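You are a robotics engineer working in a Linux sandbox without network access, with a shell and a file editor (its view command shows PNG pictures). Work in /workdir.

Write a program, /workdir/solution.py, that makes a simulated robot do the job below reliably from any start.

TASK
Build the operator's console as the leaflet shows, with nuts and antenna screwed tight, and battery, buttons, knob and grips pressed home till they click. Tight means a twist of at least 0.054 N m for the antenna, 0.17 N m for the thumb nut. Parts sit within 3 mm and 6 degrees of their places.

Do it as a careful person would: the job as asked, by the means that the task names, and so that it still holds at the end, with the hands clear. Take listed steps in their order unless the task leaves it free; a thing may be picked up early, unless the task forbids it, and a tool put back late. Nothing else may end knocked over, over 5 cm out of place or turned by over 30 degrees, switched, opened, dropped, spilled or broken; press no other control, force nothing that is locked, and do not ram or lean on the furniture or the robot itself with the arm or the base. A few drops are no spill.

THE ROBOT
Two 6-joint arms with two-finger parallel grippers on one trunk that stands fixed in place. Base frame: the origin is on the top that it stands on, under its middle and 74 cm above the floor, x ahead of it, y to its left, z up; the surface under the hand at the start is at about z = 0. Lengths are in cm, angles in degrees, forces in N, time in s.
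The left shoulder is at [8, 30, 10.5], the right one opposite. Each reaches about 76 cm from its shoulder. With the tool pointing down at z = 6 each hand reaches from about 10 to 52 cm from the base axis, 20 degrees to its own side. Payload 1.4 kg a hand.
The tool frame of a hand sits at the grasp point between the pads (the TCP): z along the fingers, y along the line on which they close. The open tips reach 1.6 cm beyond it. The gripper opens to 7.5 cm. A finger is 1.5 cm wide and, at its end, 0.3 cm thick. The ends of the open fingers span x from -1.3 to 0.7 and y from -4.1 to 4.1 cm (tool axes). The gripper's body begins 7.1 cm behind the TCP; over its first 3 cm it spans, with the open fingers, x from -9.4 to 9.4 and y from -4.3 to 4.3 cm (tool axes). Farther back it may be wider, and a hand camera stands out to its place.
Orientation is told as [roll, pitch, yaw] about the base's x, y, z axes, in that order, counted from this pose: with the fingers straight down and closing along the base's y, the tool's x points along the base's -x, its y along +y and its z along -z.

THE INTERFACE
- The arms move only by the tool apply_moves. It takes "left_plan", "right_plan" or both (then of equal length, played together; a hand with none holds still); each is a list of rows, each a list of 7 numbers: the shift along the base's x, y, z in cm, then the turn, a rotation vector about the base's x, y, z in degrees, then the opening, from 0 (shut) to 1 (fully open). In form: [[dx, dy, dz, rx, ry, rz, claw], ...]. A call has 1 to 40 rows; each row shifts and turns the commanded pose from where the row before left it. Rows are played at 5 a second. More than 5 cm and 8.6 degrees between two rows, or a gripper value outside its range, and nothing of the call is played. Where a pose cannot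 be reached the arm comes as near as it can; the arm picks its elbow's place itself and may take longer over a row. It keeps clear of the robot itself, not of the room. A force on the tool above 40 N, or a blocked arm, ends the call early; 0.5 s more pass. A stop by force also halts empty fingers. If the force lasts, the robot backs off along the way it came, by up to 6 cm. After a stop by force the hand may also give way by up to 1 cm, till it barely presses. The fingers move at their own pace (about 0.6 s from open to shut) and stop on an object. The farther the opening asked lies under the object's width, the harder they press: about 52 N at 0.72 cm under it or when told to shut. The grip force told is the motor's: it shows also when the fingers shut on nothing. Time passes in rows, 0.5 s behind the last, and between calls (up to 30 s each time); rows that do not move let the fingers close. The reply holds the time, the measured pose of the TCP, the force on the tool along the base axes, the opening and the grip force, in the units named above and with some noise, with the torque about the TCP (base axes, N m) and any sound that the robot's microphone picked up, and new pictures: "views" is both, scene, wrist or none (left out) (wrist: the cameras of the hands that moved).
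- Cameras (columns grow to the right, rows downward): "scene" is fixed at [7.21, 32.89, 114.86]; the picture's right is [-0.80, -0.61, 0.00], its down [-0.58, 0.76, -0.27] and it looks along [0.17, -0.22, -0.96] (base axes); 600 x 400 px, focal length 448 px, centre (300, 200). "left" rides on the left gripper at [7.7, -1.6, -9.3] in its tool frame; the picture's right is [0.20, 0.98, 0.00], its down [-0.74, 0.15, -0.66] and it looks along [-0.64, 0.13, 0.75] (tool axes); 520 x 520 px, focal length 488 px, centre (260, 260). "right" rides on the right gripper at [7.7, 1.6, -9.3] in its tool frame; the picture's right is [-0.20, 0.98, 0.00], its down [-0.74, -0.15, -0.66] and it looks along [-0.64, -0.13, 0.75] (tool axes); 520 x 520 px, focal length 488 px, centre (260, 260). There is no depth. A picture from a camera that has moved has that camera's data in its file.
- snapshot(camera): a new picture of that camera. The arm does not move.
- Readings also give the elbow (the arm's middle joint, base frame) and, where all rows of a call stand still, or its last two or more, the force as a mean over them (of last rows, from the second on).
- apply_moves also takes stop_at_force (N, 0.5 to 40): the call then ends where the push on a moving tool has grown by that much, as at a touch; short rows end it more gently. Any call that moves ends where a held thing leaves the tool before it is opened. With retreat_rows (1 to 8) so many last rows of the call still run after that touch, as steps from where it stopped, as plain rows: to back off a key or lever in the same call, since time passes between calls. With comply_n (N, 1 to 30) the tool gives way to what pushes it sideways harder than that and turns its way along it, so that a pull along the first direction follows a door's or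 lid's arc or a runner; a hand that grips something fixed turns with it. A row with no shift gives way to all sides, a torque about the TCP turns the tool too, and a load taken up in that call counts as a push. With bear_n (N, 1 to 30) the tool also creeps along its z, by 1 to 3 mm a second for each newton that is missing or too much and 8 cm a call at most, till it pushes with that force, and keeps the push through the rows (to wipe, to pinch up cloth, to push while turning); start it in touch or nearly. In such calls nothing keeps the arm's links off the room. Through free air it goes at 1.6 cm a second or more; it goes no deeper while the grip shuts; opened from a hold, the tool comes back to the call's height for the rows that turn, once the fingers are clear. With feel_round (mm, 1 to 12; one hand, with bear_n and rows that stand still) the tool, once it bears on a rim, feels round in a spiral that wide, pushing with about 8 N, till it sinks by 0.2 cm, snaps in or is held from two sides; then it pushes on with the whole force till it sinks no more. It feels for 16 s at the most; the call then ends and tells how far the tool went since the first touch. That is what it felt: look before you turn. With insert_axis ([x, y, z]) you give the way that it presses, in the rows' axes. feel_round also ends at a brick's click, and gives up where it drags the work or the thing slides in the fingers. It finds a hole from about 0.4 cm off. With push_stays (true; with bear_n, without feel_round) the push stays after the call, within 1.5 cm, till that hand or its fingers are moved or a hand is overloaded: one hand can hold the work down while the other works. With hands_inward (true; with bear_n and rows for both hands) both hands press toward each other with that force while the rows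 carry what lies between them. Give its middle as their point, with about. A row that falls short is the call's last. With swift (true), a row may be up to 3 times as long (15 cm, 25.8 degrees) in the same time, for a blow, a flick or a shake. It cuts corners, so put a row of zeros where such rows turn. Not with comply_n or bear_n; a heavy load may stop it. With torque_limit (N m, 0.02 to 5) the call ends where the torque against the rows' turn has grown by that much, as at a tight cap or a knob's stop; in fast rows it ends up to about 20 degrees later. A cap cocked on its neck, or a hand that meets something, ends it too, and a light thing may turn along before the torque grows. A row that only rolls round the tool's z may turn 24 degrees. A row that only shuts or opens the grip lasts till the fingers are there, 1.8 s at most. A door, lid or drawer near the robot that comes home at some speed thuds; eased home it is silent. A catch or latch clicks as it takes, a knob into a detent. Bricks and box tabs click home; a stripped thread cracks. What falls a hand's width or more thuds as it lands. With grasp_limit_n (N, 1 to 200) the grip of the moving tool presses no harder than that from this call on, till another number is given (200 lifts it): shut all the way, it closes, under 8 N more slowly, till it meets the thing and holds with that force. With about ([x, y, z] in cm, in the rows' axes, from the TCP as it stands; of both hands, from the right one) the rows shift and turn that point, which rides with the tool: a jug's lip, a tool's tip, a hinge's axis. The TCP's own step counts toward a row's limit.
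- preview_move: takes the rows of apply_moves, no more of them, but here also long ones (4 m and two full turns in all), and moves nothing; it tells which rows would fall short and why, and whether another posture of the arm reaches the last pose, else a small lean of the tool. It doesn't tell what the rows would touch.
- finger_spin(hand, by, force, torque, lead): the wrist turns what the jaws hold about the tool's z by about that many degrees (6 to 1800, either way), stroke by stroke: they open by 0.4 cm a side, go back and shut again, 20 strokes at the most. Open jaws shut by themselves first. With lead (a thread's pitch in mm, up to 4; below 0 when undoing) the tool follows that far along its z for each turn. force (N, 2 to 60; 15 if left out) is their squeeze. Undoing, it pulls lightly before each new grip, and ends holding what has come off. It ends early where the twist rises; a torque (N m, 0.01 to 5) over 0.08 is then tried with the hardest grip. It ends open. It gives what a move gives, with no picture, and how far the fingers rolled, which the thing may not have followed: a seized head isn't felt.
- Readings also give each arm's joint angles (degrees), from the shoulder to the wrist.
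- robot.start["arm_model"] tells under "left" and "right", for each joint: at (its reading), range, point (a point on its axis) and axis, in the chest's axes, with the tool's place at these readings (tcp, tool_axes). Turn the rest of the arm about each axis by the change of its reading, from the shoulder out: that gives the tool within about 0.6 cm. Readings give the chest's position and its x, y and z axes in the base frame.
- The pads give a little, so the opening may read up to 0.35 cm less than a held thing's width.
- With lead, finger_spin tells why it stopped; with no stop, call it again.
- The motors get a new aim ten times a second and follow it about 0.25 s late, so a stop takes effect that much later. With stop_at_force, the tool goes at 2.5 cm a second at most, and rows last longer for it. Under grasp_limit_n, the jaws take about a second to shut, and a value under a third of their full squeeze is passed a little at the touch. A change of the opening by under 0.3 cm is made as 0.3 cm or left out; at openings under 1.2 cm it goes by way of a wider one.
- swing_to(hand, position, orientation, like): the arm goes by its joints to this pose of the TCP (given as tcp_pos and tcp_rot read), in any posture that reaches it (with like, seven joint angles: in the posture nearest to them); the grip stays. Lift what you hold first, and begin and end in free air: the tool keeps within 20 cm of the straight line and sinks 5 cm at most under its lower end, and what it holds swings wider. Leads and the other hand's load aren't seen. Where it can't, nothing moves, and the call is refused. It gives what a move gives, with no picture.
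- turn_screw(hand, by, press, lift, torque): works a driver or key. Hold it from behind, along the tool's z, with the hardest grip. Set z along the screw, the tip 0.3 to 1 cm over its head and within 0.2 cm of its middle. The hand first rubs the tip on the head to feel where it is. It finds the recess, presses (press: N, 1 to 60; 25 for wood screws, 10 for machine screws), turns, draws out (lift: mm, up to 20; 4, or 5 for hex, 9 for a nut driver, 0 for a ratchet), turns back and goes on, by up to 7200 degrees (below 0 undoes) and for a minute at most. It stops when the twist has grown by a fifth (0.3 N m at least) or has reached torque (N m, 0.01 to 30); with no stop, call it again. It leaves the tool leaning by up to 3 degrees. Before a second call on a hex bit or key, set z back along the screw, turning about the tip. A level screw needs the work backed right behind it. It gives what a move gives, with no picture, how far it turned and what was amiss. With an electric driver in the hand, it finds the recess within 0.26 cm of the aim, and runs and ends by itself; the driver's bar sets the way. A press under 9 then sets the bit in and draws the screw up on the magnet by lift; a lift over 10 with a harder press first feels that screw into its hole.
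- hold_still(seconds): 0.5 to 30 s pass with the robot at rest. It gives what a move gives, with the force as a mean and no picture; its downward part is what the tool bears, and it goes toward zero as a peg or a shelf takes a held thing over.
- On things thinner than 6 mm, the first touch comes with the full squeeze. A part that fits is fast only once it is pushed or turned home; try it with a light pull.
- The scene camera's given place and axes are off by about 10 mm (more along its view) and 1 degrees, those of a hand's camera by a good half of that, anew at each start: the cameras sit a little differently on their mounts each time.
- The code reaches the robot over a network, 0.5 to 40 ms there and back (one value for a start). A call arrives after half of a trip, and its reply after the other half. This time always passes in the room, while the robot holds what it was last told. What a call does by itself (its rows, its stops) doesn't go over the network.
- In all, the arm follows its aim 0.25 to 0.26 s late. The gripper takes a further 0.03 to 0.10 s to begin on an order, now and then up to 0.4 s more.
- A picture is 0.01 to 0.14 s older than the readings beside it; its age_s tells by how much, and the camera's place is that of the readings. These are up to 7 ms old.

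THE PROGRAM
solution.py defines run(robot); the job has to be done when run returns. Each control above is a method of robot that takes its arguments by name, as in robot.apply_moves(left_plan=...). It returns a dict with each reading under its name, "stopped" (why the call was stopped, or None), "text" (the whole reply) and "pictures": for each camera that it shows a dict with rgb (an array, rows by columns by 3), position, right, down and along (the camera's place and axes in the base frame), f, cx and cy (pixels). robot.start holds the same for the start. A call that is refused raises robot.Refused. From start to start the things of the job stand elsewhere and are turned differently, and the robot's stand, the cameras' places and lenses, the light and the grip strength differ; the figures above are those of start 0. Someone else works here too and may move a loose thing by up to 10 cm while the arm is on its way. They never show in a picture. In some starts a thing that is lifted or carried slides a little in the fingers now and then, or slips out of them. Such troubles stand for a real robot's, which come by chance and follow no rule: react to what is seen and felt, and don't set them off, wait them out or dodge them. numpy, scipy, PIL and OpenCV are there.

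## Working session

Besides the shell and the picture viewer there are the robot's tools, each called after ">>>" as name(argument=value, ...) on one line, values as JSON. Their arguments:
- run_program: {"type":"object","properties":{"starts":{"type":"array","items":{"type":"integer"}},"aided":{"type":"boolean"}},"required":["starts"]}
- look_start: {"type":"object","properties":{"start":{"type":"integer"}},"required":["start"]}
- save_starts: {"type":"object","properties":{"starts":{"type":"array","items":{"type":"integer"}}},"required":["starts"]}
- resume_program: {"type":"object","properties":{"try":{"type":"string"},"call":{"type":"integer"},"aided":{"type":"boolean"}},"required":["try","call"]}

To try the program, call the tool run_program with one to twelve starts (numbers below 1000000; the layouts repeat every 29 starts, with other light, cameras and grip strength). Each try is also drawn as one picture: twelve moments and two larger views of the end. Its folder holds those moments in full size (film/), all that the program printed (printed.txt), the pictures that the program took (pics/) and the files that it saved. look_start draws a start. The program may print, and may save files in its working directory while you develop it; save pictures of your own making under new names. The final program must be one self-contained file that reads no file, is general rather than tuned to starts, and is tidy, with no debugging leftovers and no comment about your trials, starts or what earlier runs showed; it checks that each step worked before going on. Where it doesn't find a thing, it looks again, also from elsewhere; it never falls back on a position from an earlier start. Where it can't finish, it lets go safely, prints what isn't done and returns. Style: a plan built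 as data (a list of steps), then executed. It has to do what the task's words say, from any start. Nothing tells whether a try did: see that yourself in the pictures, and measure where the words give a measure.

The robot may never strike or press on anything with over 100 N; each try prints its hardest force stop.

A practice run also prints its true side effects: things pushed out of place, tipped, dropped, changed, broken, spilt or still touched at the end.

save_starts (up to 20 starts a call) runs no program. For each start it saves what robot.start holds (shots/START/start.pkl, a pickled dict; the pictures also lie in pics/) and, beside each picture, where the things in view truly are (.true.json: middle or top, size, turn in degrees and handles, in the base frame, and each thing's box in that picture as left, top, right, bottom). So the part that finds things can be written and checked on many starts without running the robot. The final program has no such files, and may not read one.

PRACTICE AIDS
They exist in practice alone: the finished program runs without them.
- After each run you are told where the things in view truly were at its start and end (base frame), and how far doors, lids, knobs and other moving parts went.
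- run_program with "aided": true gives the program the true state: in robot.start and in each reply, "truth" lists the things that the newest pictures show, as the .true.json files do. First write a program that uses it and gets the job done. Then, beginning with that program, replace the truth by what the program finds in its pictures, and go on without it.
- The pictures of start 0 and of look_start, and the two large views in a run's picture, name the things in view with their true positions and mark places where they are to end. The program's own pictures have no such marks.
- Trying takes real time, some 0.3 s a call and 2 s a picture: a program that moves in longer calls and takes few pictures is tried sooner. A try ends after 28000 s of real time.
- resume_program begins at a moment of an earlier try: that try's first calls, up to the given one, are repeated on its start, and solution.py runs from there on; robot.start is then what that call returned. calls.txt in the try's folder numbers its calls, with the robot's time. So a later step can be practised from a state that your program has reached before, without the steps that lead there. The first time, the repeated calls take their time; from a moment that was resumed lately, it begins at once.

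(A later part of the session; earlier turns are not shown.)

```bash
cd /workdir; cat src/i_job.py
```

```text
# ----------------------------------------------------------------------------------------------
# The job
# ----------------------------------------------------------------------------------------------

LOOKOUTS = [(31, 8), (13, 11), (46, 8), (47, 26), (33, 25), (22, 32), (13, 50), (30, 46), (47, 44), (44, 58), (28, 60)]
SIDELONG = [turn([0, 0, bearing]) @ turn([0, 36, 0]) @ -UP for bearing in (0, 120, 240)]
PITCH, IDLE_TWIST = 0.1, 0.05


class Job:
    def __init__(self, robot):
        self.robot, self.world = robot, World()
        self.arms = [Arm(robot, self.world, name) for name in ("left", "right")]
        self.arms[0].other, self.arms[1].other = self.arms[::-1]
        self.wall = max(45, robot.start["left_tcp_pos"][1] + 8)

    def begin(self):
        for arm in self.arms:
            self.look(arm, self.robot.start)
            arm.swing(arm.q)
        glimpses = [look.glimpses() for look in self.survey()]
        for end in (-30, 30):
            self.world.place_leaflet(glimpses)
            if look := self.view(carry(self.world.ground(self.world.leaflet), [end, 0, 0])):
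                glimpses.append(look.glimpses())
        self.world.place_leaflet(glimpses)
        with suppress(Trouble):
            self.find("ball in its dish")

    def room(self, arm, but=None):
        return Room(arm, self.wall, but)

    def look(self, arm, reply=None, touching=False):
        reply = reply if reply and arm.name in reply.get("pictures", {}) else self.robot.snapshot(camera=arm.name)
        look = Look(self.world, arm, reply["pictures"][arm.name])
        look.track_all()
        if arm.held and not look.holding and (arm.opening < 0.25 or not touching):
            shown(look)  #dbg
            raise Trouble("the part has moved in the fingers")
        look.discover()
        if self.world.case.known:
            self.wall = self.world.frame(self.world.case)[1, 3] + 58
        shown(look)  #dbg
        return look

    def cloud(self, arm):
        cloud = hand_cloud(max(arm.opening, arm.claw * WIDEST))
        return np.vstack([cloud, part_cloud(arm.held.kind, arm.grip())]) if arm.held else cloud

    def drive(self, arm, goal, level=CRUISE, **options):
        room, cloud = self.room(arm), self.cloud(arm)
        path = room.route(arm.link, goal, cloud, level)
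        if path is None:
            first, second = room.route(arm.link, PARK, cloud, level), room.route(PARK, goal, cloud, level)
            if first is None or second is None:
                raise Trouble("there is no free way for the arm")
            path = first + second
        return arm.move(path, **options)

    def park(self, arm, turns=(45, 25, 0)):
        """Folds an arm away, turned outward as far as the wall allows."""
        postures = PARK - np.outer(turns, np.eye(6)[0])
        goal = postures[np.append(self.room(arm).clearance(postures, self.cloud(arm))[:-1] > 2.5, True).argmax()]
        if np.abs(arm.link - goal).max() > 5:
            try:
                self.drive(arm, goal)
            except Trouble:
                if arm.held or arm.height(PAD) < 6:
                    raise
                arm.swing(goal)

    def travel(self, arm, goal, level=CRUISE):
        """Moves an arm to a posture, with the other one out of the way, and looks."""
        self.park(arm.other)
        return self.look(arm, self.drive(arm, goal, level, views="wrist"))

    def view(self, spot, distance=34.0, arms=(), way=-UP):
        """Looks down on a spot of the table, with the nearer hand if none is named."""
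        spot = np.array([*spot[:2], 0.0])
        arms = arms or sorted(self.arms, key=lambda one: -one.side * spot[1])[:1 if abs(spot[1]) > 12 else 2]
        for aside, arm, scale in product((0, 4, 8), arms, (1, 0.85, 1.15)):
            posture = self.room(arm).viewpoint(spot, scale * distance, way, aside)
            if posture is not None:
                arm.claw = 1.0
                with suppress(Trouble):
                    return self.travel(arm, posture)
        note("NO VIEW", spot)  #dbg
        return None

    def survey(self, shift=0.0):
        """Yields looks at the table, side by side and from the middle outward."""
        for side in (1, -1):
            for x, y in LOOKOUTS:
                middle = self.world.state[self.world.case.slots[1]] if self.world.case.known else 0
                if abs(side * y - middle) < 56 and (look := self.view([x + shift, side * (y + shift)])):
                    yield look

    def find(self, name):
        """The loose things of a kind; where one has fallen or none is known it looks again, and from elsewhere."""
        world = self.world

        def missing():
            return [thing for thing in world.loose(name, False) if thing.tumbled or not world.loose(name)]

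        for shift in (0, -5, 4):
            for way in (-UP, -UP, *SIDELONG):
                if world.hints[name] and world.loose(name, False):
                    world.hints[name].sort(key=lambda hint: hint[0])
                    self.view(world.hints[name].pop()[1], 27, way=way)
            world.hints[name].clear()
            looks = self.survey(shift)
            while missing() and (look := next(looks, None)):
                if shift and missing():
                    look.seek(missing()[0])
            for thing in missing():
                thing.upset()
        if not world.loose(name):
            raise Trouble(f"the {name} is nowhere to be seen")
        return world.loose(name)

    def inspect(self, thing):
        """Looks at a thing from three sides to tell whether it stands, or how it lies."""
        looks = (self.view(self.world.state[thing.slots], 26, way=way) for way in SIDELONG)
        fits = [list(look.attitudes(thing)) for look in looks if look]
        best = max(zip(*fits), key=lambda alike: sum(score for score, _, _ in alike), default=[(0, None, None)])
        score, place, rest = max(best, key=lambda one: one[0])
        rank(self, thing, fits)  #dbg
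        if score < 6:
            self.world.lose(thing, self.world.state[thing.slots])
            raise Trouble(f"the {thing.kind.name} cannot be made out")
        failures = thing.failures
        self.world.put(thing, place, (0.3, 0.3, 5), rest)
        thing.failures, thing.tumbled = failures, tilt_of(rest) > 1
        return thing

    def orient(self, arm):
        """Finds the console again for an arm that has missed it: either of the two may be off its place."""
        world, arm.oriented = self.world, False
        for distance, doubt in ((34, 0), (38, 0.3), (30, 0.6), (40, 1)):
            if not arm.oriented:
                world.loosen(np.r_[world.case.slots, arm.slots[OFFSETS]], doubt * np.r_[3, 3, 8, [1] * 6])
                self.view(world.frame(world.case)[:2, 3], distance, [arm])

    def base(self, step):
        """The thing that a step's part goes onto, and the part's place on it."""
        bases = [thing for thing in self.world.things if thing.kind.name == step.base and (thing.step or step.base == "case")]
        base = min(bases, key=lambda thing: norm(np.subtract(step.place, thing.step.place)) if thing.step else 0)
        return base, np.subtract(step.place, base.step.place if base.step else 0)

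    def seat(self, step):
        base, place = self.base(step)
        return self.world.ground(base) @ pose([*place, step.seat])

    def home_in(self, arm, target, point, gap, tolerance, lever=0.0):
        """Hovers gap above the pose target(), so that lowering the shoulder alone lands a point of the tool there."""
        look = None
        for count in range(7):
            goal = target()
            height = carry(goal, point)[2]
            miss = norm(arm.miss(goal, point, lever))
            tilt = tilt_of(goal @ inv(arm.tool(arm.lowered(arm.link, point, height))))
            far = arm.height(point) > height + gap + 0.6
            astray = miss > (0.5 if lever else 0.75) or tilt > (1.5 if far else 3 + 0.5 * count)
            note("  home", miss * 10, "over", arm.height(point) - height, "tilt", tilt)  #dbg
            if look and not astray and miss < 1.3 * tolerance and arm.height(point) > height + 0.15:
                break
            if astray:
                hover = arm.lowered(arm.posture(goal, arm.link)[0], point, height + gap)
                arm.move(self.room(arm).column(hover, arm.height(point) - height - gap)[::-1], 0.3)
            if not -0.25 < arm.height(point) - height - gap < 0.45:
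                arm.sink(point, height + gap)
            if look:
                with suppress(Unreachable):
                    arm.trim(goal, point, lever, tolerance)
            look = self.look(arm)
        return look

    def hover(self, grip, frame, rise=6.5):
        """Looks at a pose of a part from above, with the hand ready for a grip on it."""
        grip.arm.claw = grip.opening / WIDEST
        return self.travel(grip.arm, self.room(grip.arm).column(grip.arm.posture(frame @ grip.tool)[0], rise)[-1])

    def pick(self, thing, grip):
        arm, world, kind = grip.arm, self.world, thing.kind
        before = world.frame(thing)
        thing.failures.append((self.arms.index(arm), (before @ grip.tool)[:3, :3]))
        if not any(thing in self.hover(grip, before, rise).seen for rise in (6.5, 4.0) if thing.known):
            world.lose(thing, before[:2, 3])

        def target():
            step = step_of(inv(before) @ world.frame(thing))
            if not thing.known or norm(step[:3]) > 2 or norm(step[3:]) > 30:
                thing.failures = thing.failures[:-1]
                raise Trouble(f"the {kind.name} is not where it was")
            return world.frame(thing) @ grip.tool

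        if np.isinf(rate(self.room(arm, thing), target(), grip.opening, 1.5, -0.1)):
            raise Trouble(f"something is in the way of the {kind.name}")
        self.home_in(arm, target, PAD, 0.6, 0.08, 2.0 if kind.period or thing.tumbled else 0.0)
        self.look(arm, arm.settle(PAD, carry(target(), PAD)[2], views="wrist"))
        if norm(arm.miss(target(), PAD, 0)) > 0.45:
            raise Trouble(f"the fingers are not round the middle of the {kind.name}")
        arm.pinch(thing)
        if not kind.period and not thing.tumbled:
            world.state[thing.slots[2]] += yaw_of(inv(world.frame(thing)) @ arm.tool() @ pose(axes=DOWN))
        look = Look(world, arm, self.robot.snapshot(camera=arm.name)["pictures"][arm.name])
        hold = look.taken(thing)
        if hold is None or abs(arm.opening - grip.width) > (1.1 if kind.soft else 0.6):
            raise Trouble(f"the fingers have not taken the {kind.name} properly")
        arm.held, arm.hold, thing.known = thing, hold, False
        arm.felt, arm.width = np.zeros(3), arm.opening
        note("GRIP", kind.name, arm.name, "opening", arm.opening, "pad in part", carry(inv(arm.grip()), PAD), "off", step_of(inv(grip.tool) @ inv(arm.grip())))  #dbg
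        shown(look)  #dbg

    def bring(self, arm, frame, rise):
        """Carries the held part to rise above a pose or one that is as good; returns the turn between the two."""
        kind = arm.held.kind
        turns = np.array([pose(axes=turn(yaw * frame[2, :3])) for yaw in range(0, 360, kind.period or 10)])
        for _ in range(4):
            room, grip = self.room(arm), arm.grip()
            tools = frame @ turns @ inv(grip)
            costs = np.min([rate(room, pose(UP * lift) @ tools, arm.opening + LET_GO, min(rise, 2.5) - lift) + 20 * lift
                            for lift in (0, 0.4)], axis=0)
            if not np.isfinite(costs.min()):
                raise Trouble("the hand cannot get there with this grip")
            if kind.tight and not arm.held.tumbled:
                costs -= 0.2 * np.cumprod([np.roll(np.isfinite(costs), count) for count in range(20)], axis=0).sum(0)
            best = costs.argmin()
            self.travel(arm, room.column(arm.posture(tools[best])[0], rise)[-1], 3)
            if norm(step_of(inv(grip) @ arm.grip()) / [1, 1, 1, 10, 10, 10]) < 0.5:
                return turns[best]
        raise Trouble("the part keeps sliding in the fingers")

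    def let_go(self, arm):
        """Opens the fingers, rises and looks down."""
        arm.held = None
        if arm.pinching:
            arm.spread(LET_GO + (arm.pinching.kind.widths[0] if arm.pinching.kind.soft else arm.opening + 0.2))
        return self.look(arm, arm.move(self.room(arm).column(arm.link, 6.5)[1:], 0.4, views="wrist"))

    def set_down(self, arm, frame):
        thing = arm.held
        frame = frame @ self.bring(arm, frame, 2.5)
        point = arm.grip()[:3, 3]
        arm.move(self.room(arm).column(arm.posture(frame @ inv(arm.grip()), arm.link)[0], 2)[::-1], 0.2, False)
        arm.sink(point, frame[2, 3] - 0.2, 2)
        arm.relax()
        there = arm.tool() @ arm.grip()
        self.world.put(thing, [*there[:2, 3], yaw_of(there)], (0.3, 0.3, 3))
        if thing.tumbled:
            self.world.lose(thing, there[:2, 3])
        self.let_go(arm)

    def plan(self, step):
        """The best way to a step's seat for one of its parts; where there is none, the parts get a closer look."""
        for gape in GAPES:
            things = [thing for thing in self.world.things if thing.step == step] or self.find(step.part)
            things = [thing for thing in things if not thing.tumbled] or [self.inspect(max(things, key=lambda one: one.rest[2, 3]))]
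            if any(feet_near(self.world.frame(thing)) for thing in things):
                for arm in self.arms:
                    self.park(arm)
            plan = min((Planner([self.room(arm, thing) for arm in self.arms], thing, self.seat(step), step, gape)
                        for thing in things), key=lambda one: one.cost)
            note("PLAN", step.part, plan.cost, plan.grip.arm.name, plan.frame[:2, 3], "lean", np.degrees(np.arcsin(-plan.grip.tool[2, :2])), None if plan.relay is None else plan.relay[:2, 3], gape)  #dbg
            if np.isfinite(plan.cost):
                return plan
            self.view(plan.frame[:2, 3], 27)
        raise Trouble(f"no grip suits the {step.part}")

    def fetch(self, step):
        """Takes a step's part in a grip with which it can be fitted; returns the arm that has it."""
        for _ in range(6):
            plan = self.plan(step)
            arm = plan.grip.arm
            if step.gate and plan.relay is None:
                arm.oriented = False
                self.hover(plan.grip, self.seat(step))
                if not arm.oriented:
                    raise Astray(arm)
            self.pick(plan.thing, plan.grip)
            if plan.relay is None:
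                return arm
            self.set_down(arm, plan.relay)
        raise Trouble(f"the {step.part} cannot be brought to its place")

    def engage(self, arm, step):
        """Brings the held part into its pocket or onto its pin. A first touch beside a pin's middle tells its height."""
        thing, lever, arm.oriented = arm.held, arm.held.kind.lever, bool(step.gate)
        turned = self.bring(arm, self.seat(step), max(step.entry + 1.8, step.gate + 2.4) - step.seat)

        def approach(height, aside, gap, tolerance):
            def target():
                return self.seat(step) @ turned @ pose(UP * (height - step.seat)) @ inv(arm.grip()) @ pose([0, aside, 0])
            self.home_in(arm, target, arm.grip()[:3, 3], gap, tolerance, lever)
            if not arm.oriented:
                raise Astray(arm)

        def sunk():
            """How far under the entry the part seems to have got."""
            self.look(arm, arm.play([arm.aim], views="wrist"), True)
            note("SUNK", step.part, aside, "below entry", step.entry - arm.level(), step_of(inv(self.seat(step) @ turned) @ arm.tool() @ arm.grip()))  #dbg
            tell(self, arm.reply, [step.part])  #dbg
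            return step.entry - arm.level()

        if step.gate:
            approach(step.gate, 0, 1.1, 0.15)
            arm.sink(arm.grip()[:3, 3], step.gate - 0.7)
        asides = [0.55, -0.65] if step.base != "case" or step.action == "screw" else []
        least, arm.clicked = 0.45, False
        for _ in range(6):
            aside = asides.pop(0) if asides else 0
            approach(step.entry, aside, 0.6, 0.12 if aside else 0.05)
            reach, force = (0.5, 3) if aside else (0.4 if step.action == "screw" else 0.8, 4)
            arm.sink(arm.grip()[:3, 3], step.entry - reach, force)
            under = sunk()
            if arm.clicked or not aside and (under > least or arm.wiggle(lever)):
                base, place = self.base(step)
                rest = pose(UP * (step.entry - (under if under > least else sunk())))
                self.world.put(thing, [*place, yaw_of(turned)], (0.06, 0.06, 0.3 + 0.8 / max(lever, 1)), rest, base)
                thing.step, thing.known = step, False
                return
            if under < 0.35 or not aside:
                ray, asides = unit(arm.hold[:3, 3]), []
                arm.felt += ray * (under - 0.06) / (arm.camera()[2, :3] @ ray)
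            least = 0.23
            arm.sink(arm.grip()[:3, 3], step.entry + 0.7)
        raise Trouble(f"the {step.part} does not go in")

    def lay(self, arm, step):
        kind = arm.held.kind
        for _ in range(3):
            arm.push(max(arm.level() - step.seat, 0), 3)
            reply = arm.reply  #dbg
            note("PUSH lay", step_of(inv(self.seat(step)) @ arm.tool() @ arm.grip()), reply[arm.name + "_force"])  #dbg
            tell(self, reply, [step.part])  #dbg
            if kind.soft or arm.level() < step.seat + 0.45:
                return
            arm.push(0.2, 3)
            if not arm.wiggle(kind.lever):
                break
        arm.held.step = None
        raise Trouble(f"the {step.part} does not go down")

    def press(self, arm, step):
        for force in (8, 14, 17, 20):
            if arm.clicked:
                return
            arm.push(0.2, force, upright=force > 14)
            reply = arm.reply  #dbg
            note("PUSH", force, step_of(inv(self.seat(step)) @ arm.tool() @ arm.grip()), reply[arm.name + "_force"])  #dbg
            tell(self, reply, [step.part])  #dbg
        if not arm.clicked:
            arm.held.step = None
            raise Trouble(f"the {step.part} does not click")

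    def stroke(self, arm, point, twists, enough, pace):
        """Turns what the hand grips as far as the wrist goes, a little at a time; returns the angle and the twist."""
        postures, done, twist = arm.orbit(arm.tool(), carry(arm.tool(), point), -1)[1:], 0, 0.0
        while done < len(postures) and twist < enough:
            part = postures[done:done + (1 if twist > 0.05 else pace)]
            twists.append(arm.move(part, 0.95, False)[arm.name + "_torque"][2])
            done, twist = done + len(part), twists[-1] - np.median(twists)
            note("SPUN", done * NOTCH, "twist", twist, twists[-1], arm.reply[arm.name + "_force"], "pad", arm.height(PAD))  #dbg
            tell(self, arm.reply, ["thumb nut", "antenna"])  #dbg
        return done * NOTCH, twist

    def regrip(self, arm, thing):
        """Opens the fingers round a part on its thread, turns them back and shuts them again."""
        width, height = arm.opening, thing.rest[2, 3] + thing.kind.level
        arm.relax()
        arm.held = None
        arm.spread(width + 2.0)

        def target():
            yaw = yaw_of(arm.tool() @ pose(axes=DOWN))
            return pose([*self.world.ground(thing)[:2, 3], height], turn([0, 0, yaw]) @ DOWN) @ pose(-PAD)

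        look = self.look(arm, arm.move(arm.orbit(target(), carry(target(), PAD), 1), free=False, views="wrist"))
        note("SPUN back", carry(arm.tool(), PAD) - carry(target(), PAD), "rest", thing.rest[2, 3])  #dbg
        look.gauge(thing)  #dbg
        if abs(arm.height(PAD) - height) > 0.25:
            arm.settle(PAD, height)
        arm.trim(target(), PAD, 0, 0.15)
        arm.pinch(thing)
        note("SPUN grip", carry(arm.tool(), PAD) - carry(target(), PAD), arm.opening)  #dbg
        if abs(arm.opening - width) > 0.35:
            raise Trouble(f"the fingers have missed the {thing.kind.name}")

    def screw(self, arm, step):
        thing, point, twists = arm.held, arm.grip()[:3, 3], [IDLE_TWIST] * 5
        enough, height = thing.kind.tight + 0.11, thing.rest[2, 3]
        arm.relax()
        for _ in range(120):
            angle, twist = self.stroke(arm, point, twists, enough, 4 if height > step.seat + 0.17 else 2)
            height -= PITCH * angle / 360
            thing.rest[2, 3], point = max(height, step.seat), PAD
            note("STROKE", angle, height, twist)  #dbg
            if twist >= enough:
                return
            if height < step.seat - 0.5:
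                break
            self.regrip(arm, thing)
        raise Trouble(f"the {step.part} does not get tight")

    def leave(self, arm, thing):
        """Lets go of a fitted part and checks, by how far the hand got and by a picture, that it is down on its seat."""
        step = thing.step
        felt = arm.level() - step.seat if step.action == "lay" and not thing.kind.soft else 0.0
        arm.relax()
        look = self.let_go(arm)
        thing.rest[2, 3], thing.known = step.seat, True
        match = look.gauge(thing)
        if match.edges < 0.45:
            match = (self.view(self.seat(step)[:2, 3], 30) or look).gauge(thing)
        if match.edges < 0.3 and step.action == "lay":
            self.world.lose(thing, self.seat(step)[:2, 3])
            raise Trouble(f"the {step.part} is not in its place")
        if felt + match.step[2] > 0.8:
            raise Trouble(f"the {step.part} is not down on its seat")

    def install(self, step):
        """Does one step of the plan, anew from what is seen where something goes wrong; tells whether it is done."""
        for _ in range(8):
            try:
                arm = self.fetch(step)
                thing = arm.held
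                if not thing.step:
                    self.engage(arm, step)
                getattr(self, step.action)(arm, step)
                self.leave(arm, thing)
                tell(self, arm.reply, [step.part])  #dbg
                note("DONE", step.part)  #dbg
                return True
            except (Trouble, self.robot.Refused) as trouble:
                note("TROUBLE", str(trouble))  #dbg
                self.recover(step)
                if isinstance(trouble, Astray):
                    self.orient(*trouble.args)
        return False

    def recover(self, step):
        """Leaves the hands empty and in free air."""
        for arm in self.arms:
            thing = arm.held
            if arm.pinching:
                with suppress(Trouble):
                    arm.relax()
            if thing and not thing.step:
                places = free_places(self.room(arm), thing.kind, [arm], arm.tool()[:2, 3])
                for frame in [*islice(places, 6), self.world.ground(thing)]:
                    with suppress(Trouble):
                        if arm.held and arm.opening > 0.25 and self.look(arm):
                            self.set_down(arm, frame @ thing.kind.shape.resting(thing.rest[:3, :3]) if thing.tumbled else frame)
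                if arm.held:
                    self.world.lose(thing, arm.tool()[:2, 3])
            if arm.pinching or arm.height(PAD) < CRUISE:
                with suppress(Trouble):
                    self.let_go(arm)
        for thing in self.world.things:
            thing.known |= thing.step == step
            if thing.kind.name == step.part and not thing.parent:
                thing.upset()


def run(robot):
    job, undone = Job(robot), list(PLAN)
    job.begin()
    while undone and job.install(undone[0]):
        undone.pop(0)
    for arm in job.arms:
        with suppress(Trouble, robot.Refused):
            job.park(arm)
    print("Not done: " + ", ".join(step.part for step in undone) if undone else "The console is built.")
```

```bash
cd /workdir; cat src/h_plan.py; grep -n "PLAN ante\|TOSS ante\|GRIP ante\|INSPECT" runs/043_start5/notes.txt | tail -40 | cut -c1-220
```

```text
# ----------------------------------------------------------------------------------------------
# The plan, in the leaflet's order
# ----------------------------------------------------------------------------------------------

# A part goes onto a base at a place in the console; its underside first meets that at entry and ends at seat.
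# A wide part has to pass other things closely before that, from the height gate on.
Step = namedtuple("Step", "part base place entry seat action gate", defaults=[0.0])

PLAN = [
    *[Step("joystick module", "case", at, POCKET, FLOOR, "lay") for at in STICKS],
    Step("radio module", "case", RADIO, POCKET, FLOOR, "lay"),
    Step("battery", "case", BATTERY, POCKET, FLOOR, "press"),
    Step("circuit board", "case", (0, 0), 2.1, STANDOFF, "lay", RIM),
    Step("face panel", "case", (0, 0), STUD, RIM, "lay", STICK),
    *[Step("thumb nut", "case", at, STUD, FACE, "screw") for at in STUDS],
    Step("antenna", "radio module", RADIO, STEM, 4.5, "screw"),
    *[Step(name + " button", "circuit board", at, STEM, 4.6, "press") for name, (_, at) in KEYS.items()],
    Step("stop button", "circuit board", STOP, STEM, 4.6, "press"),
    Step("dial knob", "circuit board", DIAL, STEM, 4.5, "press"),
    *[Step("dust boot", "joystick module", at, STICK, FACE, "lay") for at in STICKS],
    *[Step("ball grip", "joystick module", at, STICK, 7.0, "press") for at in STICKS],
]


# ----------------------------------------------------------------------------------------------
# Choosing a hand and a grip, and a place to set a part down where no single grip will do
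# ----------------------------------------------------------------------------------------------

LEANS = np.array([0, 8, -8, 16, -16, 25, -25, 35, -35, 45, -45])
SWINGS, LOW_SWINGS = np.array([turn([0, -lean, 0]) @ DOWN for lean in range(-60, 71, 5)]), slice(5, 22)
LEAN_COST = {"lay": 0.08, "press": 0.25, "screw": 1e3}
RELAY_COST = 9.0
GAPES, LET_GO = (1.8, 1.0), 0.8
Grip = namedtuple("Grip", "arm tool width opening")


def grips_of(kind):
    """Poses of the tool on a part, and the part's width there, as (like turns, unlike turns, leans) arrays."""
    yaws = np.arange(0, 360, 90 if kind.period else 15).reshape(-1, max(kind.period // 90, 1))
    levels = np.maximum(kind.level, 0.8 + 0.5 * np.sin(np.radians(np.abs(LEANS))))
    tools = np.array([[pose(UP * level, turn([0, 0, yaw]) @ turn([0, -lean, 0]) @ DOWN) @ pose(-PAD)
                       for lean, level in zip(LEANS, levels)] for yaw in yaws.ravel()]).reshape(*yaws.shape, -1, 4, 4)
    widths = np.array(kind.widths)[yaws // 90 % len(kind.widths)]
    return tools, np.broadcast_to(widths[..., None], tools.shape[:3])


def fallen_grips_of(kind, rest):
    """The same for a part that has fallen: the jaws close across the way in which it has tipped, or along it."""
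    x, y, z = carry(rest, UP * kind.waist)
    yaws = range(0, 360, 180 if kind.soft or kind.shape.corners[:, 2].max() > 5 else 90)
    levels = np.maximum(z, kind.shape.bottom(rest) + 0.8 + 0.45 * np.sin(np.radians(np.abs(LEANS))))
    tools = inv(rest) @ [[[pose([x, y, level], turn([0, 0, yaw]) @ turn([0, -lean, 0]) @ DOWN) @ pose(-PAD)
                           for lean, level in zip(LEANS, levels)] for yaw in yaws]]
    return tools, np.ptp(tools[..., :3, 1] @ kind.shape.corners.T, axis=-1).round(1)


def tilt_cost(tilts):
    return 0.5 * np.subtract(tilts, 8).clip(0)


def rate(room, tools, openings, rise, spare=0.12):
    """The costs of working at these poses of the tool, coming straight down from rise above them."""
    arm, flat = room.arm, tools.reshape(-1, 4, 4)
    openings, costs = np.broadcast_to(openings, tools.shape[:-2]).ravel(), np.full(len(flat), np.inf)
    postures, margins = arm.posture(flat)
    least = 1.5 + 12 * spare
    usable = np.flatnonzero(margins > least)
    if len(usable):
        margins[usable] = np.minimum(margins[usable], arm.posture(pose(UP * rise) @ flat[usable], postures[usable])[1])
        usable = usable[margins[usable] > least]
    for opening in np.unique(openings[usable]):
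        chosen = usable[openings[usable] == opening]
        balls = room.balls(postures[chosen], hand_cloud(opening))
        shifts = [np.pad(room.retreat(flat[chosen], height), ((0, 0), (0, 1)))[:, None] for height in (0, 1.5, 4)]
        gaps = np.min([room.gaps(balls + shift, table=False).min(1) for shift in shifts], axis=0)
        sight = np.degrees(np.arccos(-(flat[chosen] @ arm.mount())[:, 2, 2]))
        cost = 25 / margins[chosen] + 8 * (1 - gaps).clip(0) ** 2 + (sight - 45).clip(0) / 5
        costs[chosen] = np.where(np.minimum(gaps, (balls[..., 2] - balls[..., 3]).min(1)) > spare, cost, np.inf)
    return costs.reshape(tools.shape[:-2])


def free_places(room, kind, arms, near):
    """Free places on the table for a thing, those first that suit these arms."""
    frames = np.array([pose([x, y, 0], yaw=yaw) for x in range(13, 50, 2) for y in range(-48, 49, 2)
                       for yaw in range(0, kind.period or 1, 30)])
    spots = frames[:, :2, 3]
    strain = sum(((np.linalg.norm(spots - arm.chain.pivots[0, :2], axis=1) - 33) / 6) ** 2 for arm in arms)
    strain += np.linalg.norm(spots - near, axis=1) / 20
    length, width = kind.shape.corners[:, :2, None].max(0)
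    cloud = np.array([(*x, *y, 0.3) for x in between(-length, length, 2) for y in between(-width, width, 2)])
    chosen = []
    for frame in frames[strain.argsort()]:
        if all(norm(frame[:2, 3] - other[:2, 3]) > 3.5 or abs(yaw_of(inv(frame) @ other)) > 20 for other in chosen):
            gap = room.gaps(np.c_[carry(frame, cloud), np.zeros(len(cloud))], table=False).min()
            if gap > (1.6 if kind.shape.size > 10 else 2.2):
                chosen.append(frame)
                yield frame


class Planner:
    """The cheapest way for a loose thing to a seat: its cost, the grip and, if it needs one, a relay on the table."""

    def __init__(self, rooms, thing, seat, step, gape):
        self.rooms, self.thing, self.gape, self.asked = rooms, thing, gape, set()
        self.frame, self.relay = rooms[0].arm.world.frame(thing), None
        if thing.tumbled:
            self.plan_righting(thing.kind, thing.rest)
        else:
            self.plan_fitting(thing.kind, seat, step)

    def plan_fitting(self, kind, seat, step):
        rooms, rise = self.rooms, max(step.entry + 1, step.gate) - step.seat
        self.tools, self.widths = grips_of(kind)
        drops = np.array([rate(room, seat @ self.tools, self.widths + LET_GO, rise) for room in rooms])
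        self.drops = drops.min(1) + LEAN_COST[step.action] * np.abs(LEANS)
        if kind.tight:
            self.drops += drops.min(1) + 90 / np.isfinite(drops).sum(1).clip(1) - 6
        self.picks = self.takes(self.tools)
        self.cost, self.grip = self.pair(self.picks, self.drops, self.tools, True)
        if self.cost > self.drops.min() + RELAY_COST + 3:
            self.seek_relay(*self.awkward_picks())

    def plan_righting(self, kind, rest):
        """A fallen thing is turned up about the line of the jaws, as far as the hand can lean; its weight helps on.

        Where it will fall back, its top is not to point away from the arm: the hand could not lean to take it again.
        """
        tools, self.widths = fallen_grips_of(kind, rest)
        tilts = np.degrees(np.arccos(np.clip(tools[..., 2, :3] @ SWINGS[:, 2].T, -1, 1)))
        drops = tilt_cost(tilts[..., LOW_SWINGS].min(-1)) + np.where(LEANS > 25, np.inf, 0)
        first, self.grip = self.pair(self.takes(tools), drops, tools, True)
        arm, tool, width, _ = self.grip
        room, self.cost = self.rooms[arm is self.rooms[1].arm], np.inf
        rests = np.array([kind.shape.resting(axes @ tool[:3, :3].T) for axes in SWINGS])
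        turned = np.array([[pose(yaw=yaw)] for yaw in range(0, 360, 30)]) @ rests
        left = np.array([tilt_of(one) for one in rests])
        falls = left > np.degrees(np.arctan2(min(kind.widths) / 2, kind.shape.middle[2]))
        places = (place for place in free_places(room, kind, [arm], self.frame[:2, 3]) if not yaw_of(place))
        for count, place in zip(range(60 if np.isfinite(first) else 0), places):
            outward = unit(turned[..., :2, 2]) @ unit(place[:2, 3] - arm.chain.pivots[0, :2])
            costs = rate(room, place @ turned @ tool, width + LET_GO, 2.5, 0.25)
            costs += first + tilt_cost(left.clip(90 * falls)) + 15 * falls * (outward + 0.5).clip(0)
            if costs.min() < self.cost:
                self.cost, self.relay = costs.min(), place @ turned[np.unravel_index(costs.argmin(), costs.shape)]
            if count > 12 and np.isfinite(self.cost):
                return

    def on_table(self, frame, tools):
        return np.array([rate(room, frame @ tools, self.widths + self.gape, 1.5) for room in self.rooms])

    def takes(self, tools):
        """The costs of taking the thing where it is; grips like those that have failed cost more."""
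        costs = self.on_table(self.frame, tools)
        for side, axes in self.thing.failures:
            costs[side] += 5 * (((self.frame @ tools)[..., :3, :3] * axes).sum((-1, -2)) > 2.85)
        return costs

    def awkward_picks(self):
        """Where the hand has no room to take a thing squarely, it tilts across its jaws."""
        anywhere = np.zeros(self.drops.shape)
        choices = [(self.pair(self.picks, anywhere, self.tools, True)[0], self.picks, self.tools)]
        for tilt in (9, -9, 16, -16) if choices[0][0] > 7 else ():
            tools = pose(UP * 0.025 * abs(tilt)) @ self.tools @ pose(PAD, turn([tilt, 0, 0])) @ pose(-PAD)
            picks = self.takes(tools) + 3 + 0.25 * abs(tilt)
            choices.append((self.pair(picks, anywhere, tools, True)[0], picks, tools))
        return min(choices, key=lambda choice: choice[0])[1:]

    def pair(self, picks, drops, tools, ask=False):
        """The best grip for both ends of a carry. The robot may be asked whether its body leaves room for it."""
        while True:
            totals = picks + drops[:, None] + 0.03 * np.abs(LEANS)
            best = np.unravel_index(totals.argmin(), totals.shape)
            room, tool, width = self.rooms[best[0]], tools[best[1:]], self.widths[best[1:]]
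            if not ask or np.isinf(totals[best]) or (room, tool.tobytes()) in self.asked:
                return totals[best], Grip(room.arm, tool, width, width + self.gape)
            self.asked.add((room, tool.tobytes()))
            picks[best] += room.risk(self.frame @ tool, width + self.gape)

    def seek_relay(self, picks, tools):
        least = picks.min() + self.drops.min() + RELAY_COST
        arms = [self.rooms[costs.reshape(2, -1).min(1).argmin()].arm for costs in (picks, self.drops)]
        places = free_places(self.rooms[0], self.thing.kind, arms, self.frame[:2, 3])
        for count, frame in zip(range(60 if np.isfinite(least) else 0), places):
            there = self.on_table(frame, self.tools)
            first, grip = self.pair(picks, there.min(1), tools, True)
            cost = first + self.pair(there, self.drops, self.tools)[0] + RELAY_COST - 4
            if cost < self.cost:
                self.cost, self.grip, self.relay = cost, grip, frame
            if self.cost < least + 0.3 * count:
                return
306:[44 146s] INSPECT battery [35.24 10.   87.91] r0 tilt 0 yaw 88 [63. 68. 59.] opp 19 r1 tilt 90 yaw 177 [64. 12. 13.] opp 86 r6 tilt 180 yaw 178 [24. 24. 24.] opp 43 r7 tilt 180 yaw -92 [24. 24. 24.] opp 43
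668:[132 305s] PLAN antenna 15.11 right [54.15 -9.45] lean [-8. -0.] [21.  0.] 1.80
703:[143 329s] GRIP antenna right opening 1.25 pad in part [ 0.04 -0.02  1.18] off [  0.2   -0.18   0.05 -14.83   0.57 103.77]
730:[150 355s] INSPECT antenna [  36.36  -16.34 -156.35] r1 tilt 93 yaw -152 [48. 51. 50.] opp 13 r0 tilt 0 yaw -90 [2. 0. 1.] opp 3
733:[150 355s] PLAN antenna 59.84 right [ 39.22 -14.82] lean [-68.   0.] [ 35.56 -18.52] 1.80
757:[156 365s] GRIP antenna right opening 0.93 pad in part [-0.56  0.03  4.63] off [ 0.01 -0.03 -0.13 -0.03 -0.26 -0.58]
796:[165 391s] INSPECT antenna [  32.47  -19.65 -158.81] r1 tilt 93 yaw -160 [32. 52. 56.] opp 12 r0 tilt 0 yaw 128 [1. 0. 1.] opp 1
799:[165 391s] PLAN antenna 59.97 right [ 35.44 -18.65] lean [-68.   0.] [ 35.56 -16.52] 1.80
825:[171 402s] GRIP antenna right opening 0.93 pad in part [-0.53  0.02  4.55] off [-0.06 -0.01 -0.07  0.32 -0.13  0.06]
864:[180 427s] INSPECT antenna [  32.91  -17.96 -148.88] r1 tilt 93 yaw -150 [47. 52. 53.] opp 9 r0 tilt 0 yaw -127 [1. 0. 2.] opp 2
867:[180 427s] PLAN antenna 59.96 right [ 35.65 -16.49] lean [-68.   0.] [ 35.56 -18.52] 1.80
905:[190 442s] GRIP antenna right opening 0.95 pad in part [-0.53 -0.02  4.6 ] off [-0.01  0.03 -0.1   0.6  -0.3   0.48]
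943:[199 468s] INSPECT antenna [  33.16  -20.53 -150.17] r1 tilt 93 yaw -146 [45. 54. 52.] opp 7 r0 tilt 0 yaw 37 [1. 0. 2.] opp 3
946:[199 468s] PLAN antenna 59.97 right [ 35.75 -18.68] lean [-68.   0.] [ 35.56 -16.52] 1.80
971:[205 479s] GRIP antenna right opening 0.95 pad in part [-0.51  0.03  4.51] off [-0.09 -0.04 -0.04 -0.33 -0.03 -0.89]
1008:[214 504s] INSPECT antenna [  32.68  -17.69 -160.14] r1 tilt 93 yaw -161 [49. 47. 55.] opp 13 r0 tilt 0 yaw 0 [3. 0. 1.] opp 2
1011:[214 504s] PLAN antenna 59.95 right [ 35.59 -16.69] lean [-68.   0.] [ 35.56 -18.52] 1.80
1046:[222 517s] GRIP antenna right opening 0.93 pad in part [-0.52  0.03  4.53] off [-0.06 -0.03 -0.06 -0.06 -0.32 -0.34]
1084:[231 542s] INSPECT antenna [  32.72  -19.51 -159.8 ] r1 tilt 93 yaw -161 [38. 57. 57.] opp 12 r0 tilt 0 yaw 164 [2. 0. 1.] opp 1
1087:[231 542s] PLAN antenna 59.98 right [ 35.69 -18.51] lean [-68.   0.] [ 35.56 -16.52] 1.80
1128:[242 560s] GRIP antenna right opening 0.93 pad in part [-0.52  0.01  4.64] off [ 0.04 -0.01 -0.1   0.16 -0.34  0.29]
1166:[251 586s] INSPECT antenna [  32.99  -18.34 -149.79] r1 tilt 93 yaw -146 [45. 54. 52.] opp 8 r0 tilt 0 yaw 88 [1. 0. 2.] opp 3
1169:[251 586s] PLAN antenna 59.94 right [ 35.63 -16.56] lean [-68.   0.] [ 35.56 -18.52] 1.80
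1194:[257 597s] GRIP antenna right opening 0.95 pad in part [-0.55  0.03  4.59] off [-0.02 -0.03 -0.11 -0.21 -0.3  -0.83]
```

```bash
cd /workdir; cat src/b_parts.py | head -150
```

```text
# ----------------------------------------------------------------------------------------------
# The things on the table. The console's axes: x to the operator's right, y to the back, z up
# ----------------------------------------------------------------------------------------------

TABLE, SHADE, HOLE = (85, 112, 132), (44, 58, 70), (12, 12, 12)
BLACK, RUBBER, WHITE, PAPER = (29, 31, 32), (58, 63, 64), (150, 154, 152), (160, 163, 160)
GREY, LIP, BEIGE, STEEL, TIN = (102, 104, 102), (126, 128, 127), (133, 133, 122), (100, 118, 130), (118, 117, 110)
GREEN, YELLOW, BLUE, RED, ORANGE = (26, 82, 44), (152, 122, 20), (27, 62, 122), (128, 32, 29), (140, 65, 23)
BRASS, KNURL, RESIN, SCREEN, LIME = (114, 86, 19), (76, 76, 42), (17, 46, 26), (79, 93, 77), (115, 142, 12)
# Metal mirrors the table at its sides, and shows another colour where it faces upward.
SHEENS = {STEEL: TIN, KNURL: BRASS}

FLOOR, STANDOFF, POCKET, RIM, FACE, STEM, STUD, STICK = 0.7, 1.2, 1.5, 4.0, 4.4, 5.3, 5.4, 7.9
STICKS = [(-8.0, -4.0), (8.0, -4.0)]
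STUDS = [(-10.8, 0.6), (10.8, 0.6)]
PINS = [(4.2, 1.8), (-4.2, -1.5)]
KEYS = {"green": (GREEN, (-4.05, -4.3)), "yellow": (YELLOW, (-1.35, -4.3)),
        "blue": (BLUE, (1.35, -4.3)), "white": (WHITE, (4.05, -4.3))}
BATTERY, RADIO, DIAL, STOP = (-8.0, 4.2), (7.8, 4.4), (-2.8, 4.5), (2.6, 4.4)
SHEET, EASEL = (42, 29.7), pose([0, 0, 0.5], turn([58, 0, 0]))
PAINT = 0.004
BORE = rod(HOLE, 0.31, 0, -2 * PAINT)


def ring(colour, outer, inner, middle, z, at):
    return [rod(colour, outer, z, z + PAINT, at), rod(middle, inner, z, z + 2 * PAINT, at)]


def peg(colour, radius, z0, z1, at=(0, 0)):
    return lathe(colour, (radius, z0), (radius, z1 - 0.19), (radius - 0.09, z1), at=at)


def pocket(length, width, at):
    solids = []
    for side in range(4):
        span, breadth = (width, length) if side % 2 else (length, width)
        foot, top = (oblong(0.167, breadth + 0.11) + [span / 2 + gap, 0] for gap in (0.175, 0.27))
        wall = [stack(GREY, [foot, top], [FLOOR, POCKET]), stack(LIP, [top, top], [POCKET, POCKET + PAINT])]
        solids += moved(wall, pose([*at, 0], yaw=90 * side))
    return solids


def case_solids():
    outer, inner = oblong(25, 15, 0.8), oblong(24.2, 14.2)
    corners = (outer[2::6] + outer[3::6]) / 2
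    solids = [block(GREY, 24.2, 14.2, 0, FLOOR)]
    for side in range(4):
        after = (side + 1) % 4
        wall = [corners[side], *np.roll(outer, -6 * side, 0)[3:9], corners[after], inner[after], inner[side]]
        solids.append(stack(BEIGE, [wall, wall], [0, RIM]))
    for at in STICKS:
        solids += pocket(3.4, 3.4, at)
    solids += pocket(3.6, 2.8, RADIO) + pocket(4.4, 2.8, BATTERY)
    solids.append(block(RED, 0.87, 2.55, FLOOR, FLOOR + 0.04, (-9.59, 4.2)))
    solids += [rod(LIP, 0.38, FLOOR, STANDOFF, (x, y)) for x in (-4.2, 4.2) for y in (-5.4, 5.4)]
    solids += [rod(LIP, 0.47, FLOOR, STANDOFF, at) for at in PINS]
    for at in STUDS:
        solids += [rod(GREY, 0.63, FLOOR, RIM, at), rod(WHITE, 0.29, RIM, STUD, at)]
    return solids + moved([block(ORANGE, 20, 1.36, 0, PAINT, (0, 2.11))], pose([0, -7.5, 0], turn([90, 0, 0])))


def board_solids():
    solids = [block(RESIN, 10.4, 12.2, 0, 0.2), block(BLACK, 2.2, 1.95, 0.2, 1.4)]
    solids += [block(WHITE, 0.23, 2.0, 0.2, 2.0, (0.44 * fin - 1.1, 0)) for fin in range(6)]
    for at in PINS:
        solids += ring(BRASS, 0.54, 0.34, SHADE, 0.2, at)
    for at in [at for _, at in KEYS.values()] + [DIAL, STOP]:
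        size = 1.97 if at == STOP else 1.36
        solids += [block(BLACK, size, size, 0.2, 2.16, at), peg(STEEL if at == DIAL else WHITE, 0.3, 2.16, 4.1, at)]
    return solids


def panel_solids():
    solids = [block(BLACK, 25, 15, 0, 0.4, corner=0.8), block(BLACK, 5.55, 2.38, 0.4, 1.81),
              block(SCREEN, 4.83, 1.67, 1.81, 1.81 + PAINT), rod(SHADE, 0.62, 0.4, 0.4 + PAINT, RADIO)]
    for colour, at in KEYS.values():
        solids += ring(colour, 1.228, 0.955, BLACK, 0.4, at)
    solids += ring(WHITE, 1.56, 1.38, BLACK, 0.4, DIAL) + ring(YELLOW, 2.236, 0.836, BLACK, 0.4, STOP)
    solids += [rod(SHADE, 1.03, 0.4, 0.4 + PAINT, at) for at in STICKS]
    return solids + [rod(HOLE, 0.335, 0.4, 0.4 + PAINT, at) for at in STUDS]


def dish_solids():
    return [block((85, 88, 88), 9.8, 9.8, 0, 2.4, corner=1.4), block((26, 28, 26), 9.3, 9.3, 2.4, 2.4 + PAINT, corner=1.1),
            lathe(LIME, *dome(3.25, 3.9, 3.25, -32))]


class Kind:
    """A sort of thing: its looks, the turn after which it looks the same, and how it is gripped.

    level is the height at which the pads take it; widths are its sizes there along its y and x.
    A thing that is only in the way has a vague shape and a bulk for the hand to keep clear of.
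    A soft thing gives in the grip and is held gently.
    tight is the twist (N m) to which a thing has to be screwed; weight (N) is told where it matters to the arm.
    tilts are those at which it can lie after a fall, tipped toward x; it is then taken at the height waist.
    """

    def __init__(self, name, solids, period=0, level=None, widths=(), count=1, bulk=None, soft=False, tight=0.0,
                 weight=0.0, tilts=(), waist=1.2):
        self.name, self.shape, self.period, self.count = name, Shape(solids), period, count
        self.level, self.widths, self.soft, self.tight, self.weight = level, widths, soft, tight, weight
        self.lever = min(self.shape.size / 2.7, 11) if period else 0.0
        self.waist, self.vague = waist, bulk is not None
        self.bulk = bulk or [solid for solid in solids if np.ptp(solid[0].reshape(-1, 3), axis=0).min() > 0.1]
        self.palette = np.unique(np.r_[self.shape.colours, self.shape.sheens], axis=0)
        self.rests = [np.eye(4), *(self.shape.resting(turn([0, tilt, 0]) @ turn([0, 0, side]))
                                   for tilt in tilts for side in range(0, period or 1, 90))]

    def pinched(self, opening):
        """Its shape between the fingers."""
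        share = np.clip((opening + 0.1) / self.widths[0], 0.5, 1)
        return Shape(moved(self.shape.solids, np.diag([1, share, 1, 1]))) if self.soft else self.shape


KINDS = {kind.name: kind for kind in [
    Kind("case", case_solids(), 360),
    Kind("leaflet", moved([block(PAPER, *SHEET, -0.3, 0, (0, SHEET[1] / 2))], EASEL), 360,
         bulk=[block(PAPER, SHEET[0] + 2, 19 - y, 0, 3 + 1.75 * y, (0, 8.8 + y / 2)) for y in np.arange(0, 15, 1.5)]),
    Kind("ball in its dish", dish_solids(), 90, bulk=[block(GREY, 10.4, 10.4, 0, 2.7, corner=1.5), rod(LIME, 3.6, 0, 7.5)]),
    Kind("face panel", panel_solids(), 360, 1.15, (2.38, 5.55), weight=2.4),
    Kind("circuit board", board_solids(), 360, 1.25, (2.0, 2.43), weight=0.6),
    Kind("joystick module", [block(BLACK, 3.4, 3.4, 0, 2.3), lathe(WHITE, (1.22, 2.3), (1.08, 2.85)),
                             peg(STEEL, 0.3, 2.85, 7.2)], 90, 1.85, (3.4, 3.4), count=2, tilts=(90,), waist=1.6),
    Kind("radio module", [block(RESIN, 3.6, 2.8, 0, 0.42), block(STEEL, 3.59, 2.79, 0.42, 2.15),
                          block(TIN, 3.59, 2.79, 2.15, 2.15 + PAINT), rod(BRASS, 0.405, 2.15, 4.0),
                          peg(BRASS, 0.32, 4.0, 4.6), block(GREEN, 3.6, 2.8, 0, -PAINT)],
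         180, 1.68, (2.8, 3.6), tilts=(90, 123, 129), waist=1.5),
    Kind("battery", [block(BLUE, 4.4, 2.8, 0, 2.35), block(RED, 1.04, 2.8, 2.35, 2.35 + PAINT, (-1.68, 0))]
         + [block(WHITE, *bar, 2.35, 2.35 + 2 * PAINT, (-1.7, 0)) for bar in ((0.75, 0.26), (0.26, 0.75))],
         360, 1.85, (2.8, 4.4), tilts=(90, 180)),
    Kind("antenna", [rod(KNURL, 0.7, 0, 1.79), lathe(BLACK, (0.58, 1.79), (0.485, 5.9), (0.29, 6.2)), BORE],
         level=1.2, widths=(1.4,), tight=0.054, tilts=(93,), waist=4.6),
    Kind("dust boot", [rod((44, 48, 51), 1.7, 0, 0.79), rod((55, 59, 62), 1.255, 0.79, 1.31),
                       rod((70, 74, 76), 0.8, 1.31, 1.83), rod(HOLE, 0.33, 1.83, 1.83 + PAINT),
                       rod((70, 74, 76), 1.7, 0, -PAINT), BORE],
         level=0.8, widths=(3.4,), count=2, soft=True, tilts=(90, 130, 180)),
    Kind("stop button", [rod((60, 14, 14), 0.9, 0, 1.02), BORE,
                         lathe(RED, (1.59, 1.02), (1.59, 1.86), (1.27, 2.16), (0.87, 2.42), (0.4, 2.58))],
         level=1.3, widths=(3.2,), tilts=(56, 90, 137, 150, 165, 180), waist=1.5),
    Kind("ball grip", [lathe(ORANGE, (0.8, 0), (1.0, 0.48)), lathe(ORANGE, (1.0, 0.48), *dome(1.34, 1.38, 1.36, -32)),
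                       rod((70, 38, 22), 0.8, 0, -PAINT), BORE],
         level=0.95, widths=(2.7,), count=2, tilts=range(64, 181, 16), waist=1.4),
    Kind("dial knob", [lathe(STEEL, (1.1, 0), (0.995, 1.8)), rod(TIN, 0.987, 1.8, 1.8 + PAINT), BORE],
         level=1.1, widths=(2.2,), tilts=(91, 180)),
    Kind("thumb nut", [rod(KNURL, 0.62, 0, 0.4), rod(KNURL, 1.08, 0.4, 1.5), BORE,
                       *ring(BRASS, 1.08, 0.313, HOLE, 1.5, (0, 0))],
         level=1.05, widths=(2.2,), count=2, tight=0.17, tilts=(49, 90, 180)),
    *[Kind(name + " button", [lathe(colour, (0.9, 0), (0.84, 1.39)), BORE], level=1.0, widths=(1.8,), tilts=(91, 180))
      for name, (colour, _) in KEYS.items()]]}
```

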